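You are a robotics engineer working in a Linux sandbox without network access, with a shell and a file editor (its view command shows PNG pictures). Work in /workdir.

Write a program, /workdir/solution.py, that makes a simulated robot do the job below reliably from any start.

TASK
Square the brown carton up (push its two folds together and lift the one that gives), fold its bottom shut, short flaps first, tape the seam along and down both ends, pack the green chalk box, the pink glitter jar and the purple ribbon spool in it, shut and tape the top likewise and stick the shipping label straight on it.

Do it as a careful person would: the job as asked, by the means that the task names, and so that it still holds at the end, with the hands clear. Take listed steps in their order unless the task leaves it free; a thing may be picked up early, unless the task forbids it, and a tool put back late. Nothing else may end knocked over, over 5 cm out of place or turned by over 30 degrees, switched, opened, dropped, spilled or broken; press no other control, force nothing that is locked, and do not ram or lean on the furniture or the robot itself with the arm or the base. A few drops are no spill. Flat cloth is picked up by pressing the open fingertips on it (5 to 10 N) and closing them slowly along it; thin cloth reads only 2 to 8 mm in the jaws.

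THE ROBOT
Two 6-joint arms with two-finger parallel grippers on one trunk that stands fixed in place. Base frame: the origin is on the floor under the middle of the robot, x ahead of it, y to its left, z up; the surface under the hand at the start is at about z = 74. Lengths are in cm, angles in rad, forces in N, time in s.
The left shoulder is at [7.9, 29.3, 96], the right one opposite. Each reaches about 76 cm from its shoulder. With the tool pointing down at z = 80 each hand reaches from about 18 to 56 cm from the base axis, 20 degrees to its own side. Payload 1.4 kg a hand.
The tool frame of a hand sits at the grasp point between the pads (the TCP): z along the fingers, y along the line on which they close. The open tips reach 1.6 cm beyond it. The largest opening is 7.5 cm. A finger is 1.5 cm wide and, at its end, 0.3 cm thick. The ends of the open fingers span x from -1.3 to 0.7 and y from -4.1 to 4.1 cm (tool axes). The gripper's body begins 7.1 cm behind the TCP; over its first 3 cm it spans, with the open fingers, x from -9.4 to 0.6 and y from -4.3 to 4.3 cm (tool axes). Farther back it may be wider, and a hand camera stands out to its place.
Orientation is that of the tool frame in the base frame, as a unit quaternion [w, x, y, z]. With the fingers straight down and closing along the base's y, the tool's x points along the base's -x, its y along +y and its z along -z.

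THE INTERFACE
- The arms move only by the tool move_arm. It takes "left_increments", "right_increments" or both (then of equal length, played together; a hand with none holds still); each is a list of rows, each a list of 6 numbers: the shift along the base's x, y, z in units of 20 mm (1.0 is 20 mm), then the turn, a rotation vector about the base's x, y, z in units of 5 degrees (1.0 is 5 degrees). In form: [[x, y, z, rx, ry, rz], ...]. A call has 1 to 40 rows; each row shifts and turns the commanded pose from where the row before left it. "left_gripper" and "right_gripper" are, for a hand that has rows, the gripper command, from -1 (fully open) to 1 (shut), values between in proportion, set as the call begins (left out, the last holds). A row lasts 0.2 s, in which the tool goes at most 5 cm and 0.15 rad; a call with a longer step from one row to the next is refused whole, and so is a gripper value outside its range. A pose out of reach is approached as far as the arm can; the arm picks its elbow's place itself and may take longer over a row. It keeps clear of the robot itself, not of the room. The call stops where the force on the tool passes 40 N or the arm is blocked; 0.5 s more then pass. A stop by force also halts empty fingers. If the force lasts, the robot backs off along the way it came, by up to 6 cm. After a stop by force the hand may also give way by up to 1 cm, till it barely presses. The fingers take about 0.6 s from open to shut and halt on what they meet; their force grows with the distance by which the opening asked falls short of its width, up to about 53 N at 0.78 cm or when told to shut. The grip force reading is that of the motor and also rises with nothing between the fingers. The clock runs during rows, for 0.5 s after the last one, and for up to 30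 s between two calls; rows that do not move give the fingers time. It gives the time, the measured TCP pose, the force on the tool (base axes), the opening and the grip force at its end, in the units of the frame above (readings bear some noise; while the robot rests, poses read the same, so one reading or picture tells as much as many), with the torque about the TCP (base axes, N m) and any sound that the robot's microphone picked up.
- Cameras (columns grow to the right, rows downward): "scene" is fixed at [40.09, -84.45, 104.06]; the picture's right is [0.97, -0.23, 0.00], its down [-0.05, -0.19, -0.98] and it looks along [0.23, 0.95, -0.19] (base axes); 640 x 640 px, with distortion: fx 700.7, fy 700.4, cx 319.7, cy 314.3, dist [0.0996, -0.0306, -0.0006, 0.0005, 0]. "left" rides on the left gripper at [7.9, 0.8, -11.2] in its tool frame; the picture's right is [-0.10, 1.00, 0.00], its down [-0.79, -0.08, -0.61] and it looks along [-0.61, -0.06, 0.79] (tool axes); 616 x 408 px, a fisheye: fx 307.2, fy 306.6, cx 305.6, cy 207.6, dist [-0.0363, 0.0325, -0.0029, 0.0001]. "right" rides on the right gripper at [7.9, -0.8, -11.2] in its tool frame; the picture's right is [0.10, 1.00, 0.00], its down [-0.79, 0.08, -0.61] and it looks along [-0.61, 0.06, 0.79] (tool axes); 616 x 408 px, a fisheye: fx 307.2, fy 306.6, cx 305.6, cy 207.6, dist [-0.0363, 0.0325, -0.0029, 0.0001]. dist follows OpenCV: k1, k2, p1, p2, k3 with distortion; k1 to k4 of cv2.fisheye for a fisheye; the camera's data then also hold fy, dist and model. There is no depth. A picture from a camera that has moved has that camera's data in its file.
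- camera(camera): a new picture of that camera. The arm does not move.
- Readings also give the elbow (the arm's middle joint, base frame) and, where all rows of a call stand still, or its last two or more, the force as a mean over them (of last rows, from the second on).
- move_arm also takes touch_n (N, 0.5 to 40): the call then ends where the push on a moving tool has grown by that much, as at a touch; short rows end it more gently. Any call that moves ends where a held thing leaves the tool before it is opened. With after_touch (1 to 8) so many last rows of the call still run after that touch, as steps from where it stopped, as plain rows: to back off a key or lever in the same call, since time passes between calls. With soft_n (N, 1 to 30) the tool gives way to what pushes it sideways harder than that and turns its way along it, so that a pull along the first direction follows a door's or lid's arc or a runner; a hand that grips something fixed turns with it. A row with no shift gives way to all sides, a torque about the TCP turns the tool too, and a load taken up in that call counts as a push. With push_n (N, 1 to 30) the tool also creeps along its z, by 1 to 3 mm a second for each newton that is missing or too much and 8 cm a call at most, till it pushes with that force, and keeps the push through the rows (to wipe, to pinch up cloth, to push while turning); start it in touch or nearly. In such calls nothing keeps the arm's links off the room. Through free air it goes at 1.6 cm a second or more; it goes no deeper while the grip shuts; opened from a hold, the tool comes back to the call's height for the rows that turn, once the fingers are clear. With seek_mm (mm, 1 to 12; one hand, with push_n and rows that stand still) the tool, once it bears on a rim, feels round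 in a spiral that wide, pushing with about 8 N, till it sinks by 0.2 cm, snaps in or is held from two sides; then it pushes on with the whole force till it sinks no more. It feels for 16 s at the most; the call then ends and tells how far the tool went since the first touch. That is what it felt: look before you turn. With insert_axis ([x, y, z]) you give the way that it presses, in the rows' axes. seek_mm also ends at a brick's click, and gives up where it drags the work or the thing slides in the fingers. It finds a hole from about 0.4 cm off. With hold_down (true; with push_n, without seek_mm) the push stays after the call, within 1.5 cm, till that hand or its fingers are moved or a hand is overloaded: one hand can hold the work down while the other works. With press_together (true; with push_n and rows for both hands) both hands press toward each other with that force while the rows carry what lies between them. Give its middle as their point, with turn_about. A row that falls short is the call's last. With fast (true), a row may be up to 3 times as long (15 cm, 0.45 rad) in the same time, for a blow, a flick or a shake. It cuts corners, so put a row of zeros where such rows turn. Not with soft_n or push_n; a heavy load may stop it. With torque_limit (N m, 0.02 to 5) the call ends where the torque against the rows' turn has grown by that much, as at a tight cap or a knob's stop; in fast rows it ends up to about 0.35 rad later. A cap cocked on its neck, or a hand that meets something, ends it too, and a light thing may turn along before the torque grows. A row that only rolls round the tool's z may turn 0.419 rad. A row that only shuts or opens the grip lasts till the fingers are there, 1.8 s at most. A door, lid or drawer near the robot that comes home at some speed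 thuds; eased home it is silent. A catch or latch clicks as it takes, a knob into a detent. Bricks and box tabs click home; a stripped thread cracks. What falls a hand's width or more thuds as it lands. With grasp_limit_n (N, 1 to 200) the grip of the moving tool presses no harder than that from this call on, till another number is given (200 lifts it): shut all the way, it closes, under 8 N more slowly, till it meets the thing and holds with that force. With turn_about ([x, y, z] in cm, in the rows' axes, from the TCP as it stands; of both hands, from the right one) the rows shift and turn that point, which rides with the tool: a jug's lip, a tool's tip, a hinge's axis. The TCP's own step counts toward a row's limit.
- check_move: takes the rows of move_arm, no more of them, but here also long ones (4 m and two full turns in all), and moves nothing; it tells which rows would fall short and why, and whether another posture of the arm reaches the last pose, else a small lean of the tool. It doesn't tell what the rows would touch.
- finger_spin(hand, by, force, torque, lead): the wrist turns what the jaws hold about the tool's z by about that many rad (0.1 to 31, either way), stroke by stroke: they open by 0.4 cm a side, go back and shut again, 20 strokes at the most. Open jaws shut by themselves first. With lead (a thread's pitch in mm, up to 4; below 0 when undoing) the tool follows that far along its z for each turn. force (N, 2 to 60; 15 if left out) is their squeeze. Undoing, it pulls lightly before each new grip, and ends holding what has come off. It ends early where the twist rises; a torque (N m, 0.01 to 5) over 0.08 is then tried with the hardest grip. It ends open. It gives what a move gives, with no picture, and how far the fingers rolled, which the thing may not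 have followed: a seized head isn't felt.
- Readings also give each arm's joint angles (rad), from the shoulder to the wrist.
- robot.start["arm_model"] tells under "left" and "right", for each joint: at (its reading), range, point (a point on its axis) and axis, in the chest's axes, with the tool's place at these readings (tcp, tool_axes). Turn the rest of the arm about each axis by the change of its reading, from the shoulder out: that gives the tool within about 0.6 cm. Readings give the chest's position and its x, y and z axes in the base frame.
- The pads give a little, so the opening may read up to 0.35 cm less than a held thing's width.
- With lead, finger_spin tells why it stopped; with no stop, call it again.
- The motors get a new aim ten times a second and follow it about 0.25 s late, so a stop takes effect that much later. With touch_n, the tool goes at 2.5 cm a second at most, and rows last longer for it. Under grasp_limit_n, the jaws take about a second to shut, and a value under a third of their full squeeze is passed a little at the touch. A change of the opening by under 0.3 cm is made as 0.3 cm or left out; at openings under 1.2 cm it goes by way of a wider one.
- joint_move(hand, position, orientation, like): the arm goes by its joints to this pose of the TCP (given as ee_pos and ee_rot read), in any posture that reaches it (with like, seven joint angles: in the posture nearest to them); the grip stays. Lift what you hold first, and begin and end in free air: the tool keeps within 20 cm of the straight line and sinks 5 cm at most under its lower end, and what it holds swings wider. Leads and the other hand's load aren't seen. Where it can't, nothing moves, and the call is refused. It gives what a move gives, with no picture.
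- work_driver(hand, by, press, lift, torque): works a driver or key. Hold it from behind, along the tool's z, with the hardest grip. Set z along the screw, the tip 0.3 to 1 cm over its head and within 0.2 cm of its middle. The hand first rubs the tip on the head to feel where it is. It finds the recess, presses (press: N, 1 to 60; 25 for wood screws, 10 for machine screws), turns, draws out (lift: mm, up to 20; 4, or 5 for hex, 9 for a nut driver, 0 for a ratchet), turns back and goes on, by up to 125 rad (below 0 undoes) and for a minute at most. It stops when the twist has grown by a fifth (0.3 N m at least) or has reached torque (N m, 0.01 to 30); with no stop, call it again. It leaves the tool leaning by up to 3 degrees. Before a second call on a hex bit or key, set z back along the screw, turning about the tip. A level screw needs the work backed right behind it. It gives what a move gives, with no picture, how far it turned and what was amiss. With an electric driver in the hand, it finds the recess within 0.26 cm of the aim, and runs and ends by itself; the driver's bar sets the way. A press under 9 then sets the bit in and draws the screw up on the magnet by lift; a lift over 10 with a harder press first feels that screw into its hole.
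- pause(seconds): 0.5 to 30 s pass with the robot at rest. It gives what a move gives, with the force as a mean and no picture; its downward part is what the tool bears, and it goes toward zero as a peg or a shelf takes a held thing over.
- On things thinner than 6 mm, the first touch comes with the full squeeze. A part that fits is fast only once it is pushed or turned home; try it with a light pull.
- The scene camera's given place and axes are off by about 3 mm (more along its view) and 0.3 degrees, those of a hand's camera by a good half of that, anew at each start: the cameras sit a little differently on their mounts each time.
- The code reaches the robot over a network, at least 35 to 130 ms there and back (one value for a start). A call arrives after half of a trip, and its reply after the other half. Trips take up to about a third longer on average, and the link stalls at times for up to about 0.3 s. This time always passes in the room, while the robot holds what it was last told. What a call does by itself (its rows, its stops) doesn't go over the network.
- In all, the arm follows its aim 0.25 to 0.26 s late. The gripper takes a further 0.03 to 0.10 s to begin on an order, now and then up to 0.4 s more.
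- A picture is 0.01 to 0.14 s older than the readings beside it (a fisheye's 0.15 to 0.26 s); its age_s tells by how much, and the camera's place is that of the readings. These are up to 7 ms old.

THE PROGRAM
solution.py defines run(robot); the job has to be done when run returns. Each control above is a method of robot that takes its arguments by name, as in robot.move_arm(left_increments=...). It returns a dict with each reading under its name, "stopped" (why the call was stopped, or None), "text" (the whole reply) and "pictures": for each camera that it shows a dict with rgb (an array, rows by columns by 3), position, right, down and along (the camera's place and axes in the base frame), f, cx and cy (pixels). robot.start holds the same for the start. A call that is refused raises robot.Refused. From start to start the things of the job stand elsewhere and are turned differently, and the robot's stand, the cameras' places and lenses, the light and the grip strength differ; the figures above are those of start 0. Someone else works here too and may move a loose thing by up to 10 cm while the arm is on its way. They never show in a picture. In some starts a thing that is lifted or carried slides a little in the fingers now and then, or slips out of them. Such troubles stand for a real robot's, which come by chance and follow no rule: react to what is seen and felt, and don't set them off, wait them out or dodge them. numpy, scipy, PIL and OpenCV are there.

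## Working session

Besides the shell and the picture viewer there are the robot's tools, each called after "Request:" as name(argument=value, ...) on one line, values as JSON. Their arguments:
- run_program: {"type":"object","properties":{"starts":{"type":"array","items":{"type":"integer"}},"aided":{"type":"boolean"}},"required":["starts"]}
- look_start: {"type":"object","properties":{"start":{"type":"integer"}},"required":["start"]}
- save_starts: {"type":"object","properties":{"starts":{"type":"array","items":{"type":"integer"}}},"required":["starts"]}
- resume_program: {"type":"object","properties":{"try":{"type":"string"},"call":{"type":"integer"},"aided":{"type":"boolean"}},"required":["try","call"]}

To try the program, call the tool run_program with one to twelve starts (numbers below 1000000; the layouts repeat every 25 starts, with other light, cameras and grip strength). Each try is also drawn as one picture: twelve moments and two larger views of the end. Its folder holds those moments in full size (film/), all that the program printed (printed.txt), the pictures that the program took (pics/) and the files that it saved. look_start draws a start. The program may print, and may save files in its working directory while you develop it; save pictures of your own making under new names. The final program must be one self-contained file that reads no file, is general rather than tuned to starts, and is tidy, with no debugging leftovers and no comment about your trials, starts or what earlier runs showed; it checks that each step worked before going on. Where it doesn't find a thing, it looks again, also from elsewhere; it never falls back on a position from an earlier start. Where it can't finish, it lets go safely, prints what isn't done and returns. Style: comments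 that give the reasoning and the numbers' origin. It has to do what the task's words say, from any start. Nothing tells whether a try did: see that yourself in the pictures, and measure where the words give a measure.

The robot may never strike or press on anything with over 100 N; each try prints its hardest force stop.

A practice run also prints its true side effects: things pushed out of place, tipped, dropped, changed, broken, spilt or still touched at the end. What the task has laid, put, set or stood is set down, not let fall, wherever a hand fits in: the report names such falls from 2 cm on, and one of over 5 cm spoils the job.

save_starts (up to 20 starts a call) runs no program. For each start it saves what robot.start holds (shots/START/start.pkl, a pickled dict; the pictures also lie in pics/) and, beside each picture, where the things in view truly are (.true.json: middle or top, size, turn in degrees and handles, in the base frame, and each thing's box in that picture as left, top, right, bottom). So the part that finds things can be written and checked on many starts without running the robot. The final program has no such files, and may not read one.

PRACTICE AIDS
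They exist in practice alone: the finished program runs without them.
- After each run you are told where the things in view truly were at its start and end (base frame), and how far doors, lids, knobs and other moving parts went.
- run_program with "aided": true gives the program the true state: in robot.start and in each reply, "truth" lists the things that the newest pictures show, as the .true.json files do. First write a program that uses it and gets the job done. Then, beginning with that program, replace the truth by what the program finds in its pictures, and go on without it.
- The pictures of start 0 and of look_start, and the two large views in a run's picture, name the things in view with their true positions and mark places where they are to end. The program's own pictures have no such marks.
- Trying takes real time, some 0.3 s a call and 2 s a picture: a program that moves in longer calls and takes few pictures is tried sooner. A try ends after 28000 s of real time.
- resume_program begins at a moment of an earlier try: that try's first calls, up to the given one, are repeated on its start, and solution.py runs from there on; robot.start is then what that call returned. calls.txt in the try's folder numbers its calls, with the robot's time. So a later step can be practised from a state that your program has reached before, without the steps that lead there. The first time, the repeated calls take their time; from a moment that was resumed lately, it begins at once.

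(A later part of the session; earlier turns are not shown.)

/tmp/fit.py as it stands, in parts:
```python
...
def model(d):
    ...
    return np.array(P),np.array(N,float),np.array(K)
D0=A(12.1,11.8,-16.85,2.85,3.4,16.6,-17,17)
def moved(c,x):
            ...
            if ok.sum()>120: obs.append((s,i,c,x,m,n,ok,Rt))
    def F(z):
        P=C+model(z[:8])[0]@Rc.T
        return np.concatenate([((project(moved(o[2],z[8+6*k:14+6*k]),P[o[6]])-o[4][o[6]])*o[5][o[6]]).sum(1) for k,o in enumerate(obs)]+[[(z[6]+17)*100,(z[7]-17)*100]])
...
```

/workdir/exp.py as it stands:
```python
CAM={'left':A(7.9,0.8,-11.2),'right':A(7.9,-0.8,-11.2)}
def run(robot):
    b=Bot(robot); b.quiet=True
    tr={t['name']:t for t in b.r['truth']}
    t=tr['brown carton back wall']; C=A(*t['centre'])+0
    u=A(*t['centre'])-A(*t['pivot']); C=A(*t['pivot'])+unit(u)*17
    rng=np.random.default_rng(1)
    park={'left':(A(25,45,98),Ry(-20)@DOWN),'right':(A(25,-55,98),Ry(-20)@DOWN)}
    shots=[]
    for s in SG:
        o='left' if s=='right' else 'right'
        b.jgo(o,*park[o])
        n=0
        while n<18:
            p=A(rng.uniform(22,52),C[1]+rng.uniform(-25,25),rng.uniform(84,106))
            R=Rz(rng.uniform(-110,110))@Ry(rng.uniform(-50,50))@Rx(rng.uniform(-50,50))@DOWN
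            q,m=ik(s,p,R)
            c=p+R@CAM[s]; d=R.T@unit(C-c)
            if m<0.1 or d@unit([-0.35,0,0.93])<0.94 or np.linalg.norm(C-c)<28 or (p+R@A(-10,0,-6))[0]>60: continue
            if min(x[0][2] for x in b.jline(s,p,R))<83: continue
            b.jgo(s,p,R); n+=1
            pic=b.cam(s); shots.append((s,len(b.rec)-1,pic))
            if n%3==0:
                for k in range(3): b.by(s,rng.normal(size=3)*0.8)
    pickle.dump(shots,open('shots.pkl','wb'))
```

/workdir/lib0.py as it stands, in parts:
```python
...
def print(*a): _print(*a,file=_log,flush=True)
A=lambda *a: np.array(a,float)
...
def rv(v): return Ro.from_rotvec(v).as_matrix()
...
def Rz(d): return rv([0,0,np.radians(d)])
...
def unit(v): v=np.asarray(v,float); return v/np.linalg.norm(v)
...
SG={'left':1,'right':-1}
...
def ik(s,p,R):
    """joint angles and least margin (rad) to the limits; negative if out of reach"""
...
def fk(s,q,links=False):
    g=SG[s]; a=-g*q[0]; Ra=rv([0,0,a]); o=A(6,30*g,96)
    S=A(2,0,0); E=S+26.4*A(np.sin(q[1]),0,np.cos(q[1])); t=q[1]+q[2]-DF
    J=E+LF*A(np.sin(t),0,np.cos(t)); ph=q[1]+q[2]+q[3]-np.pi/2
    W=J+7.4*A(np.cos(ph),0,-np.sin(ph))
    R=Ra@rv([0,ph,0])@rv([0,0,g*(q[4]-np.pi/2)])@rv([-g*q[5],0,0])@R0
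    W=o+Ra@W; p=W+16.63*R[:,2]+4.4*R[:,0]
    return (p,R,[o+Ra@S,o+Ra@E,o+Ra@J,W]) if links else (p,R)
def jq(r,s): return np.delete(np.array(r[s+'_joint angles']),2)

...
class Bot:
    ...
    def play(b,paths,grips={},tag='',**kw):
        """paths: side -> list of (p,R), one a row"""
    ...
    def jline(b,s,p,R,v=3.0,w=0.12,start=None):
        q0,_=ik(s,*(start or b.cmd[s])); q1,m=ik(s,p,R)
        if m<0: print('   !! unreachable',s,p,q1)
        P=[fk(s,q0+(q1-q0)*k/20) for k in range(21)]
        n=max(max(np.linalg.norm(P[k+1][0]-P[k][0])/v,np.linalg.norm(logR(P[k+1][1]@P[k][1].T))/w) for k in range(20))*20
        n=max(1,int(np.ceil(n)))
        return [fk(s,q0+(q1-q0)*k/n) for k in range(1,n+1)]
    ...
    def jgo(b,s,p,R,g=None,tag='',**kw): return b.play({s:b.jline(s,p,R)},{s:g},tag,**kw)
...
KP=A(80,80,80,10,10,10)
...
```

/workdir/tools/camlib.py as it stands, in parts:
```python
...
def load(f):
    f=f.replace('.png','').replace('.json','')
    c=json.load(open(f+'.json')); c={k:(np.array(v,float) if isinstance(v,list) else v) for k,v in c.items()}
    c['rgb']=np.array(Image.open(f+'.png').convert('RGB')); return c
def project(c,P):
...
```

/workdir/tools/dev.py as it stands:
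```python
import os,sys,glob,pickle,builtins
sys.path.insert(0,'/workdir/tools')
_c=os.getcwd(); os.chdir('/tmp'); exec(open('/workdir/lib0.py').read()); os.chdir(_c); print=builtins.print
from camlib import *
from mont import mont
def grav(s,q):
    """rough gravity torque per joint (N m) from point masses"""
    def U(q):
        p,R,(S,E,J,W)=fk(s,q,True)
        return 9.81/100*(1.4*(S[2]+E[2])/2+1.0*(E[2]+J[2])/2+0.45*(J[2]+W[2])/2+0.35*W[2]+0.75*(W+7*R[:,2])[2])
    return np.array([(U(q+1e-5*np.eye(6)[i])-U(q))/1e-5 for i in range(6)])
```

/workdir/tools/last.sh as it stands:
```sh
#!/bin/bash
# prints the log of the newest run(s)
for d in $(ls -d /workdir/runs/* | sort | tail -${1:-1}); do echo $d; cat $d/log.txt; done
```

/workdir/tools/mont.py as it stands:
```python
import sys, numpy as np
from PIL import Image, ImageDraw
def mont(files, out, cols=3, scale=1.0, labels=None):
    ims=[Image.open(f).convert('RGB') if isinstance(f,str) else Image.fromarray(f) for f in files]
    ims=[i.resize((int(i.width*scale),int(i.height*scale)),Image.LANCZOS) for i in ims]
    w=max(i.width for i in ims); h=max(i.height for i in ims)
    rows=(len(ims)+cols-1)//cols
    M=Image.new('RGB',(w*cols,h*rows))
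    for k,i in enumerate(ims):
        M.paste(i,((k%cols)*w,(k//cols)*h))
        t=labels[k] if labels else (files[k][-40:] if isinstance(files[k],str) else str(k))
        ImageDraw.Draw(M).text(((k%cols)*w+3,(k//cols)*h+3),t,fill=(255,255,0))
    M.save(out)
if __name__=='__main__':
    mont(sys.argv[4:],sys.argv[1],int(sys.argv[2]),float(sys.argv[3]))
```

```bash
cd /workdir; python3 - <<'E'
s=open('/tmp/fit.py').read()
s=s[:s.index("    def F(z):")].replace("D0=A(12.1,11.8,-16.85,2.85,3.4,16.6,-17,17)","D0=A(12.12,11.8,-16.67,2.65,3.28,16.62,-17,17)")
s+='''    P0=model(D0)[0]
    res[run]=[(o[0],ik(o[0],o[2]['tcp'],o[7])[0],np.sign(jq(rec[o[1]][0],o[0])-jq(rec[o[1]-1][0],o[0])),{k:v for k,v in o[2].items() if k!='rgb'},o[7],P0[o[6]],o[4][o[6]],o[5][o[6]],C,yaw) for o in obs]
pickle.dump(res,open('/tmp/obs.pkl','wb'))
'''
open('/tmp/fit1.py','w').write(s)
E
python3 /tmp/fit1.py; cat > /tmp/fit2.py <<'E'
exec(open('/workdir/tools/dev.py').read())
from scipy.optimize import least_squares
res=pickle.load(open('/tmp/obs.pkl','rb'))
for run,obs in res.items():
  for s in SG:
    O=[o for o in obs if o[0]==s]
    if len(O)<8: continue
    G=[grav(s,o[1]) for o in O]
    def F(z,use):
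        out=[]
        z=z*use
        for o,g in zip(O,G):
            _,q,sg,c,Rt,P,m,n,C,yaw=o
            q1=q+np.radians(z[0:6]-z[12:18]*g+z[18:24]*sg+z[24:30]*np.tanh(-g/0.1)); p,R=fk(s,q1)
            p=p+R@z[6:9]+z[30:33]; R=R@rv(np.radians(z[9:12])); D=R@Rt.T
            c2=dict(c); c2['position']=p+D@(c['position']-c['tcp'])
            for k in ('right','down','along'): c2[k]=D@c[k]
            out.append(((project(c2,C+P@Rz(yaw).T)-m)*n).sum(1))
        return np.concatenate(out)
    for name,idx in [('tool',range(6,12)),('joints',range(6)),('j+cam',range(12)),('j+grav',[*range(6),13,14,15,16]),('j+grav+cam',[*range(12),13,14,15,16]),('j+grav+cam+base',[*range(12),13,14,15,16,30,31,32]),('+backlash',[*range(12),13,14,15,16,*range(18,24),30,31,32]),('+gravplay',[*range(12),13,14,15,16,*range(18,24),27,28,29,30,31,32])]:
        use=np.zeros(33); use[list(idx)]=1; idx=list(idx)
        def f(y):
            z=np.zeros(33); z[idx]=y; return np.r_[F(z,use),y*0.2]
        r=least_squares(f,np.zeros(len(idx)),loss='soft_l1',f_scale=0.7)
        print(run[-2:],s,len(O),name,'med %.2f p90 %.2f'%tuple(np.percentile(np.abs(r.fun),[50,90])),' '.join('%.2f'%v for v in r.x))
E
python3 /tmp/fit2.py
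```

```text
23 left 14 tool med 1.48 p90 5.67 -0.33 -0.19 0.30 -1.01 -1.47 0.41
23 left 14 joints med 1.00 p90 3.25 0.33 0.74 -1.34 0.74 1.85 -0.09
23 left 14 j+cam med 0.69 p90 1.73 0.15 0.34 -0.63 0.41 1.34 -0.10 0.06 -0.19 0.27 -0.33 -1.02 0.11
23 left 14 j+grav med 0.97 p90 3.01 0.38 0.23 -0.56 0.47 1.96 -0.02 0.04 -0.14 0.50 -0.19
23 left 14 j+grav+cam med 0.59 p90 1.55 0.25 0.23 -0.76 -0.33 1.48 -0.02 -0.06 -0.24 0.15 -0.55 -0.81 0.05 0.03 0.02 0.79 -0.73
23 left 14 j+grav+cam+base med 0.58 p90 1.54 0.58 0.42 -0.58 -0.49 1.50 0.06 -0.04 -0.27 0.05 -0.58 -0.82 -0.04 0.03 0.03 0.57 -0.78 0.36 0.15 0.20
23 left 14 +backlash med 0.51 p90 1.41 0.58 0.88 -1.00 -0.83 1.53 0.04 0.01 -0.21 -0.13 -0.42 -0.93 -0.02 0.03 0.15 0.22 -0.87 -0.16 -0.05 -0.01 -0.01 -0.12 -0.04 0.40 0.05 0.43
23 left 14 +gravplay med 0.46 p90 1.35 0.51 0.96 -1.27 -0.15 1.58 -0.01 -0.06 -0.16 -0.21 -0.42 -0.82 0.02 0.01 0.03 0.58 -4.07 -0.18 -0.01 -0.04 0.01 -0.09 -0.04 -0.01 0.70 0.00 0.28 0.03 -0.14
23 right 14 tool med 4.36 p90 9.82 0.31 0.12 0.47 -0.43 -2.40 0.38
23 right 14 joints med 0.98 p90 3.09 0.22 -1.00 1.10 -2.13 0.88 0.06
23 right 14 j+cam med 0.94 p90 2.39 0.28 -0.89 1.42 -2.53 1.00 0.12 0.17 0.16 -0.28 -0.08 -0.29 0.10
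23 right 14 j+grav med 0.71 p90 2.25 0.36 -2.65 2.94 -2.29 1.00 0.30 0.19 -0.33 1.50 0.47
23 right 14 j+grav+cam med 0.50 p90 1.64 0.37 -1.87 2.73 -3.24 1.10 0.16 0.08 0.05 -0.44 -0.31 -0.16 0.16 0.14 -0.14 0.64 -0.76
23 right 14 j+grav+cam+base med 0.48 p90 1.41 0.16 -0.93 2.10 -3.83 1.09 0.08 0.09 0.00 -0.08 -0.39 -0.19 0.08 0.09 -0.00 0.54 -0.17 -0.30 0.10 0.73
23 right 14 +backlash med 0.42 p90 1.38 0.26 -1.03 2.01 -3.79 1.08 0.14 0.12 0.04 -0.02 -0.35 -0.25 0.14 0.09 0.01 0.45 0.04 0.01 -0.02 -0.00 -0.04 0.09 -0.14 -0.37 0.02 0.69
23 right 14 +gravplay med 0.42 p90 1.39 0.25 -1.04 2.02 -3.74 1.08 0.14 0.11 0.05 -0.05 -0.34 -0.24 0.14 0.09 -0.01 0.46 -0.26 -0.00 -0.02 -0.00 -0.03 0.08 -0.15 -0.00 0.07 -0.00 -0.37 0.02 0.64
t8 left 17 tool med 5.62 p90 16.87 2.66 -0.19 -0.21 4.79 -5.31 -0.06
t8 left 17 joints med 1.74 p90 5.30 0.90 -1.75 2.68 -4.97 -0.23 0.36
t8 left 17 j+cam med 1.08 p90 3.15 0.81 -0.33 0.71 -4.48 -0.56 0.08 0.87 0.42 -0.82 -0.29 -1.09 -0.11
t8 left 17 j+grav med 1.20 p90 3.82 1.22 -5.30 1.54 -6.16 0.04 0.67 0.24 0.46 0.97 2.01
t8 left 17 j+grav+cam med 0.86 p90 2.85 0.95 -2.04 0.22 -5.62 -0.25 0.21 0.67 0.20 -0.83 -0.50 -0.66 -0.22 0.12 0.32 0.20 -0.34
t8 left 17 j+grav+cam+base med 0.78 p90 2.53 1.03 2.09 -2.34 -6.45 -0.13 0.26 0.72 0.18 0.16 -0.46 -0.70 -0.27 -0.00 0.32 0.89 -0.47 -1.02 1.33 1.53
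t8 left 17 +backlash med 0.70 p90 2.23 0.53 2.70 -3.44 -6.22 0.07 -0.00 0.55 0.22 0.11 -0.27 -0.34 -0.00 -0.04 0.42 0.58 -1.11 -0.32 0.03 -0.01 -0.01 -0.37 -0.25 -1.76 1.10 1.28
t8 left 17 +gravplay med 0.74 p90 2.19 0.57 2.45 -3.50 -2.89 0.06 0.03 0.55 0.23 0.07 -0.26 -0.37 -0.03 -0.03 0.42 0.54 -2.22 -0.29 0.02 -0.01 -0.04 -0.33 -0.25 -3.14 0.26 0.00 -1.68 1.09 1.16
```

```bash
cd /workdir
python3 - <<'E'
s=open('/workdir/exp.py').read()
s=s.replace("unit([-0.35,0,0.93])<0.94","unit([-0.42,0,0.9])<0.97").replace("b.jgo(s,p,R); n+=1","b.play({s:b.jline(s,p,R)+[(p,R)]*3}); n+=1").replace("rng.uniform(22,52)","rng.uniform(27,52)").replace("m<0.1 or","m<0.12 or c[0]<22 or").replace("A(25,45,98)","A(25,55,98)").replace("n<18","n<20")
open('/workdir/exp.py','w').write(s)
E
cat lib0.py exp.py > solution.py
```

```text
(no output)
```

Request:
run_program(starts=[8,23], aided=true)

```text
start 8: the program ran to its end; ended at 194 s after 118 calls; force stops 0; side effects: none; picture: runs/012_start8/film.png
truly, at the start (base frame, cm): brown carton middle [47.0, -15.0, 74.2], turned -90.0 degrees; green chalk box middle [43.2, 24.5, 75.2], turned 86.0 degrees; brown carton inside top [42.5, -15.0, 81.3], turned -90.0 degrees; pink glitter jar middle [36.2, 15.4, 75.8], turned -156.0 degrees; purple ribbon spool middle [64.9, 1.5, 75.4], turned -24.0 degrees; shipping label middle [58.8, 12.5, 81.5], turned -90.0 degrees; brown carton left bottom flap middle [38.8, -12.0, 74.8], turned to 0.0 degrees (shut 90.0, open 0.0); brown carton front bottom flap middle [38.4, -15.0, 74.2], turned to 0.0 degrees (shut 90.0, open 0.0); brown carton left wall middle [47.0, -12.0, 74.8], turned to 2.0 degrees (shut 90.0, open 0.0); brown carton back bottom flap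 middle [38.4, -29.0, 75.1], turned to 0.0 degrees (shut 90.0, open 0.0); brown carton back wall middle [47.0, -29.0, 75.1], turned to 178.0 degrees (shut 90.0, open 0.0); brown carton left top flap middle [55.2, -12.0, 74.8], turned to 0.0 degrees (shut 90.0, open 0.0); label feeder middle [62.1, 12.5, 77.7], turned -90.0 degrees; brown carton front top flap middle [55.6, -15.0, 74.2], turned to 0.0 degrees (shut 90.0, open 0.0); brown carton back top flap middle [55.6, -29.0, 75.1], turned to 0.0 degrees (shut 90.0, open 0.0)
truly, at the end (base frame, cm): brown carton middle [47.0, -15.0, 74.2], turned -90.0 degrees; green chalk box middle [43.2, 24.5, 75.2], turned 86.0 degrees; brown carton inside top [42.5, -15.0, 81.3], turned -90.0 degrees; pink glitter jar middle [36.2, 15.4, 75.8], turned -156.0 degrees; purple ribbon spool middle [64.9, 1.5, 75.4], turned -24.0 degrees; shipping label middle [58.8, 12.5, 81.5], turned -90.0 degrees; brown carton back wall middle [47.0, -29.0, 75.1], turned to 178.0 degrees (shut 90.0, open 0.0); brown carton left wall middle [47.0, -12.0, 74.8], turned to 2.0 degrees (shut 90.0, open 0.0); brown carton back bottom flap middle [38.4, -29.0, 75.1], turned to 0.0 degrees (shut 90.0, open 0.0); brown carton front bottom flap middle [38.4, -15.0, 74.2], turned to 0.0 degrees (shut 90.0, open 0.0); brown carton left bottom flap middle [38.8, -12.0, 74.8], turned to 0.0 degrees (shut 90.0, open 0.0); brown carton back top flap middle [55.6, -29.0, 75.1], turned to 0.0 degrees (shut 90.0, open 0.0); brown carton front top flap middle [55.6, -15.0, 74.2], turned to 0.0 degrees (shut 90.0, open 0.0); brown carton left top flap middle [55.2, -12.0, 74.8], turned to 0.0 degrees (shut 90.0, open 0.0); blue tape gun middle [51.9, -55.1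, 76.9], turned 10.0 degrees; leaflet middle [84.4, -22.0, 87.3], turned -90.0 degrees
truly, parts that move: brown carton left bottom flap turns from 90 (shut) to 0 (open) degrees: 0 at the start, 0 to 0 on the way, 0 at the end; brown carton front bottom flap turns from 90 (shut) to 0 (open) degrees: 0 at the start, 0 to 0 on the way, 0 at the end; brown carton left wall turns from 90 (shut) to 0 (open) degrees: 2 at the start, 2 to 2 on the way, 2 at the end; brown carton back bottom flap turns from 90 (shut) to 0 (open) degrees: 0 at the start, 0 to 0 on the way, 0 at the end; brown carton back wall turns from 90 (shut) to 0 (open) degrees: 178 at the start, 178 to 178 on the way, 178 at the end; brown carton left top flap turns from 90 (shut) to 0 (open) degrees: 0 at the start, 0 to 0 on the way, 0 at the end; brown carton front top flap turns from 90 (shut) to 0 (open) degrees: 0 at the start, 0 to 0 on the way, 0 at the end; brown carton back top flap turns from 90 (shut) to 0 (open) degrees: 0 at the start, 0 to 0 on the way, 0 at the end

start 23: the program ran to its end; ended at 193 s after 118 calls; force stops 0; side effects: none; picture: runs/012_start23/film.png
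truly, at the start (base frame, cm): brown carton middle [45.6, -12.9, 74.2], turned -94.0 degrees; green chalk box middle [35.9, 13.0, 75.2], turned -142.0 degrees; brown carton inside top [41.2, -12.6, 81.3], turned -94.0 degrees; pink glitter jar middle [51.5, 18.4, 75.8], turned -58.0 degrees; purple ribbon spool middle [57.9, -0.1, 75.4], turned 105.0 degrees; shipping label middle [62.3, 17.5, 81.5], turned -102.0 degrees; brown carton left bottom flap middle [37.6, -9.3, 74.8], turned to 0.0 degrees (shut 90.0, open 0.0); brown carton front bottom flap middle [37.0, -12.3, 74.2], turned to 0.0 degrees (shut 90.0, open 0.0); brown carton back bottom flap middle [36.0, -26.2, 75.1], turned to 0.0 degrees (shut 90.0, open 0.0); brown carton left wall middle [45.8, -9.9, 74.8], turned to 2.0 degrees (shut 90.0, open 0.0); brown carton right bottom flap middle [36.2, -29.3, 74.4], turned to -0.0 degrees (shut 90.0, open 0.0); brown carton back wall middle [44.6, -26.8, 75.1], turned to 178.0 degrees (shut 90.0, open 0.0); brown carton right wall middle [44.4, -29.9, 74.4], turned to 2.0 degrees (shut 90.0, open 0.0); brown carton left top flap middle [54.0, -10.5, 74.8], turned to 0.0 degrees (shut 90.0, open 0.0); brown carton front top flap middle [54.2, -13.5, 74.2], turned to 0.0 degrees (shut 90.0, open 0.0); brown carton back top flap middle [53.2, -27.5, 75.1], turned to 0.0 degrees (shut 90.0, open 0.0)
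truly, at the end (base frame, cm): brown carton middle [45.6, -12.9, 74.2], turned -94.0 degrees; green chalk box middle [35.9, 13.0, 75.2], turned -142.0 degrees; brown carton inside top [41.2, -12.6, 81.3], turned -94.0 degrees; pink glitter jar middle [51.5, 18.4, 75.8], turned -58.0 degrees; purple ribbon spool middle [57.9, -0.1, 75.4], turned 105.0 degrees; shipping label middle [62.3, 17.5, 81.5], turned -102.0 degrees; brown carton back bottom flap middle [36.0, -26.2, 75.1], turned to 0.0 degrees (shut 90.0, open 0.0); brown carton right bottom flap middle [36.2, -29.3, 74.4], turned to -0.0 degrees (shut 90.0, open 0.0); brown carton back wall middle [44.6, -26.8, 75.1], turned to 178.0 degrees (shut 90.0, open 0.0); brown carton front bottom flap middle [37.0, -12.3, 74.2], turned to 0.0 degrees (shut 90.0, open 0.0); brown carton right wall middle [44.4, -29.9, 74.4], turned to 2.0 degrees (shut 90.0, open 0.0); brown carton left bottom flap middle [37.6, -9.3, 74.8], turned to 0.0 degrees (shut 90.0, open 0.0); brown carton left wall middle [45.8, -9.9, 74.8], turned to 2.0 degrees (shut 90.0, open 0.0); brown carton back top flap middle [53.2, -27.5, 75.1], turned to 0.0 degrees (shut 90.0, open 0.0); brown carton right top flap middle [52.6, -30.4, 74.4], turned to -0.0 degrees (shut 90.0, open 0.0); brown carton front top flap middle [54.2, -13.5, 74.2], turned to 0.0 degrees (shut 90.0, open 0.0)
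truly, parts that move: brown carton left bottom flap turns from 90 (shut) to 0 (open) degrees: 0 at the start, 0 to 0 on the way, 0 at the end; brown carton front bottom flap turns from 90 (shut) to 0 (open) degrees: 0 at the start, 0 to 0 on the way, 0 at the end; brown carton back bottom flap turns from 90 (shut) to 0 (open) degrees: 0 at the start, 0 to 0 on the way, 0 at the end; brown carton left wall turns from 90 (shut) to 0 (open) degrees: 2 at the start, 2 to 2 on the way, 2 at the end; brown carton right bottom flap turns from 90 (shut) to 0 (open) degrees: -0 at the start, -0 to -0 on the way, -0 at the end; brown carton back wall turns from 90 (shut) to 0 (open) degrees: 178 at the start, 178 to 178 on the way, 178 at the end; brown carton right wall turns from 90 (shut) to 0 (open) degrees: 2 at the start, 2 to 2 on the way, 2 at the end; brown carton left top flap turns from 90 (shut) to 0 (open) degrees: 0 at the start, 0 to 0 on the way, 0 at the end
```

```bash
cd /workdir; tools/last.sh 2 | cut -c1-150; sed -i 's/011_/012_/g' /tmp/fit1.py; python3 /tmp/fit1.py; python3 /tmp/fit2.py | grep -v -e tool -e 'j+grav med'
```

```text
/workdir/runs/012_start23
/workdir/runs/012_start8
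23 left 19 joints med 1.34 p90 4.31 0.36 0.38 -0.23 -0.69 1.75 -0.11
23 left 19 j+cam med 0.89 p90 2.50 0.11 0.56 -0.12 -0.61 1.27 -0.13 -0.47 -0.41 0.02 -0.91 0.07 0.15
23 left 19 j+grav+cam med 0.69 p90 2.05 0.21 -0.81 0.12 -1.14 1.67 -0.13 -0.61 -0.29 0.21 -0.55 0.17 0.14 0.09 0.04 0.92 -0.75
23 left 19 j+grav+cam+base med 0.57 p90 1.72 0.51 -3.07 2.85 -1.21 1.48 -0.11 -0.45 -0.21 -0.00 -0.41 -0.04 0.12 0.17 -0.05 0.62 0.76 1.07 -0.60 0.13
23 left 19 +backlash med 0.46 p90 1.35 0.71 -1.36 1.80 -1.46 1.49 0.01 -0.43 -0.27 0.11 -0.54 -0.05 -0.00 0.10 -0.03 0.66 1.06 -0.16 -0.03 -0.00 0.02 -0.07 0.03 0.86 -0.15 0.48
23 left 19 +gravplay med 0.45 p90 1.30 0.71 -1.32 1.72 -1.61 1.50 0.02 -0.45 -0.28 0.05 -0.57 -0.01 -0.01 0.10 -0.02 0.62 -0.04 -0.16 -0.03 -0.01 0.01 -0.05 0.04 0.17 0.23 -0.00 0.85 -0.14 0.41
23 right 20 joints med 0.98 p90 2.82 0.41 -0.64 0.87 -2.21 1.05 0.72
23 right 20 j+cam med 0.83 p90 2.17 0.38 -0.56 1.37 -2.73 1.04 0.33 0.29 -0.07 -0.34 -0.38 -0.66 0.35
23 right 20 j+grav+cam med 0.54 p90 1.69 0.44 -2.35 2.14 -3.18 1.13 0.35 0.25 -0.00 -0.30 -0.34 -0.51 0.33 0.14 0.01 0.39 0.07
23 right 20 j+grav+cam+base med 0.52 p90 1.64 0.07 -2.31 1.82 -3.21 1.15 0.21 0.23 -0.04 -0.23 -0.35 -0.48 0.21 0.14 0.07 0.39 0.18 -0.12 0.28 0.08
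23 right 20 +backlash med 0.46 p90 1.41 -0.02 -1.64 1.53 -3.08 1.13 0.13 0.19 -0.04 -0.33 -0.26 -0.31 0.14 0.11 0.02 0.26 -0.55 -0.17 -0.07 -0.07 -0.08 -0.10 0.03 -0.29 0.31 -0.03
23 right 20 +gravplay med 0.43 p90 1.35 0.09 -1.57 1.47 -3.06 1.14 0.18 0.19 -0.03 -0.28 -0.28 -0.32 0.18 0.10 0.01 0.22 -1.26 -0.19 -0.07 -0.06 -0.06 -0.11 0.01 0.06 0.17 0.00 -0.32 0.23 0.01
t8 left 20 joints med 1.84 p90 5.36 1.28 -1.47 2.07 -4.72 0.69 0.51
t8 left 20 j+cam med 1.12 p90 3.11 1.36 0.45 -0.72 -3.38 0.26 0.03 0.72 0.59 -0.97 0.37 -0.66 -0.07
t8 left 20 j+grav+cam med 0.62 p90 1.84 0.99 -3.58 2.45 -5.13 -0.04 -0.04 0.35 0.33 -0.48 0.09 -0.05 0.02 0.18 0.02 0.19 0.39
t8 left 20 j+grav+cam+base med 0.56 p90 1.68 0.38 -2.05 1.45 -5.21 -0.09 -0.25 0.39 0.38 -0.41 0.06 -0.12 0.22 0.13 0.06 0.21 0.30 -0.74 -0.21 0.47
t8 left 20 +backlash med 0.43 p90 1.35 0.47 0.14 -0.06 -5.52 -0.08 -0.19 0.41 0.29 0.16 -0.16 -0.19 0.16 0.04 0.06 0.60 1.10 -0.16 -0.05 -0.06 0.00 -0.10 -0.01 -1.27 0.54 1.02
t8 left 20 +gravplay med 0.42 p90 1.26 0.52 0.40 -0.29 -7.45 -0.08 -0.15 0.39 0.27 0.08 -0.20 -0.12 0.14 0.03 0.06 0.48 -0.13 -0.17 -0.05 -0.07 -0.01 -0.08 -0.00 2.03 0.25 0.00 -1.27 0.61 0.93
t8 right 20 joints med 1.99 p90 4.88 0.90 -0.19 -0.58 -0.39 2.28 4.66
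t8 right 20 j+cam med 0.71 p90 1.95 0.72 -0.04 1.08 -2.17 2.20 2.23 -0.41 0.21 -0.37 -0.19 -0.39 2.20
t8 right 20 j+grav+cam med 0.50 p90 1.49 0.75 -2.18 0.97 -1.84 2.24 2.24 -0.42 0.21 0.06 -0.31 -0.34 2.22 0.14 0.08 0.62 1.52
t8 right 20 j+grav+cam+base med 0.46 p90 1.43 0.65 -1.78 0.42 -1.58 2.26 2.20 -0.47 0.20 0.01 -0.31 -0.25 2.18 0.12 0.06 0.51 0.78 -0.27 0.05 -0.23
t8 right 20 +backlash med 0.30 p90 1.12 0.64 -0.97 -0.37 -1.39 2.24 2.18 -0.46 0.24 0.00 -0.21 -0.27 2.14 0.08 0.09 0.31 0.57 -0.15 -0.02 -0.01 -0.05 -0.05 -0.03 -0.49 0.04 -0.24
t8 right 20 +gravplay med 0.30 p90 0.99 0.54 -0.90 -0.14 -1.51 2.25 2.12 -0.44 0.21 0.02 -0.26 -0.31 2.09 0.07 0.05 0.20 0.14 -0.16 0.01 0.00 -0.03 -0.06 -0.04 0.13 0.11 0.00 -0.50 0.14 -0.17
```

```bash
cd /workdir; cp /tmp/fit1.py /tmp/fit2.py tools/; python3 - <<'E'
exec(open('tools/dev.py').read())
np.set_printoptions(precision=2)
for run in ('012_start8','012_start23'):
  rec=pickle.load(open(f'runs/{run}/rec.pkl','rb'))
  for s in SG:
    E=[];D=[];G=[];prev=None;Q=[]
    for r,c in rec:
        q=jq(r,s); qc,m=ik(s,*c[s])
        if prev is not None and np.abs(q-prev).max()>0.004 and m>0.05: E.append((qc-q)*KP); D.append(q-prev); G.append(grav(s,q))
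        prev=q
    E=np.array(E);D=np.array(D);G=np.array(G); big=np.abs(D).max(1)>0.15
    for i in range(6):
        out=f'{run[-2:]} {s[0]}{i+1}'
        for nm,kk in (('big',big&(np.abs(D[:,i])>0.03)),('small',~big&(np.abs(D[:,i])>0.006))):
            sg=np.sign(D[kk,i]); e=E[kk,i]
            X=np.column_stack([sg,np.ones(kk.sum())]); co=np.linalg.lstsq(X,e,rcond=None)[0]
            out+=f' | {nm} {kk.sum()} fric {co[0]:.2f} bias {co[1]:.2f} res {np.std(e-X@co):.2f}'
        print(out,'| G %.1f'%G[:,i].mean())
E
```

```text
t8 l1 | big 19 fric 0.28 bias -0.02 res 0.12 | small 12 fric 0.35 bias 0.04 res 0.13 | G 0.0
t8 l2 | big 20 fric 1.17 bias -0.05 res 0.33 | small 10 fric 1.23 bias 0.02 res 0.21 | G -9.4
t8 l3 | big 21 fric 0.75 bias -0.10 res 0.59 | small 14 fric 0.75 bias -0.26 res 0.22 | G -5.5
t8 l4 | big 20 fric 0.11 bias -0.02 res 0.07 | small 13 fric 0.11 bias 0.00 res 0.04 | G -0.7
t8 l5 | big 19 fric 0.11 bias -0.01 res 0.03 | small 4 fric 0.12 bias 0.01 res 0.03 | G -0.2
t8 l6 | big 21 fric 0.08 bias 0.00 res 0.02 | small 12 fric 0.07 bias 0.00 res 0.02 | G 0.0
t8 r1 | big 20 fric 0.23 bias 0.01 res 0.13 | small 13 fric 0.45 bias 0.06 res 0.18 | G -0.0
t8 r2 | big 19 fric 0.97 bias -0.01 res 0.23 | small 10 fric 0.83 bias -0.20 res 0.33 | G -5.8
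t8 r3 | big 19 fric 0.81 bias 0.11 res 0.29 | small 14 fric 0.91 bias 0.17 res 0.35 | G -5.3
t8 r4 | big 18 fric 0.10 bias -0.02 res 0.03 | small 14 fric 0.10 bias -0.03 res 0.04 | G -0.3
t8 r5 | big 19 fric 0.08 bias 0.00 res 0.02 | small 3 fric 0.11 bias 0.03 res 0.01 | G -0.1
t8 r6 | big 20 fric 0.06 bias 0.00 res 0.03 | small 12 fric 0.07 bias 0.00 res 0.02 | G 0.0
23 l1 | big 19 fric 0.25 bias -0.02 res 0.25 | small 14 fric 0.39 bias -0.03 res 0.19 | G -0.0
23 l2 | big 18 fric 1.26 bias 0.04 res 0.38 | small 6 fric 0.56 bias -0.56 res 0.24 | G -9.1
23 l3 | big 20 fric 0.75 bias -0.18 res 0.61 | small 11 fric 0.91 bias -0.42 res 0.52 | G -5.5
23 l4 | big 21 fric 0.11 bias -0.02 res 0.06 | small 14 fric 0.08 bias 0.02 res 0.05 | G -0.6
23 l5 | big 20 fric 0.11 bias -0.01 res 0.02 | small 4 fric 0.11 bias -0.03 res 0.03 | G -0.2
23 l6 | big 21 fric 0.09 bias 0.01 res 0.04 | small 14 fric 0.09 bias -0.01 res 0.03 | G 0.0
23 r1 | big 20 fric 0.20 bias 0.13 res 0.21 | small 10 fric 0.36 bias 0.21 res 0.16 | G 0.0
23 r2 | big 19 fric 1.00 bias 0.26 res 0.38 | small 8 fric 1.16 bias -0.07 res 0.28 | G -7.2
23 r3 | big 19 fric 0.75 bias -0.43 res 0.45 | small 13 fric 0.43 bias -0.56 res 0.64 | G -4.9
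23 r4 | big 18 fric 0.11 bias 0.03 res 0.06 | small 8 fric 0.07 bias 0.03 res 0.03 | G -0.0
23 r5 | big 20 fric 0.08 bias 0.00 res 0.03 | small 1 fric 0.03 bias 0.03 res 0.00 | G -0.1
23 r6 | big 20 fric 0.06 bias -0.00 res 0.04 | small 9 fric 0.08 bias 0.02 res 0.01 | G 0.0
```

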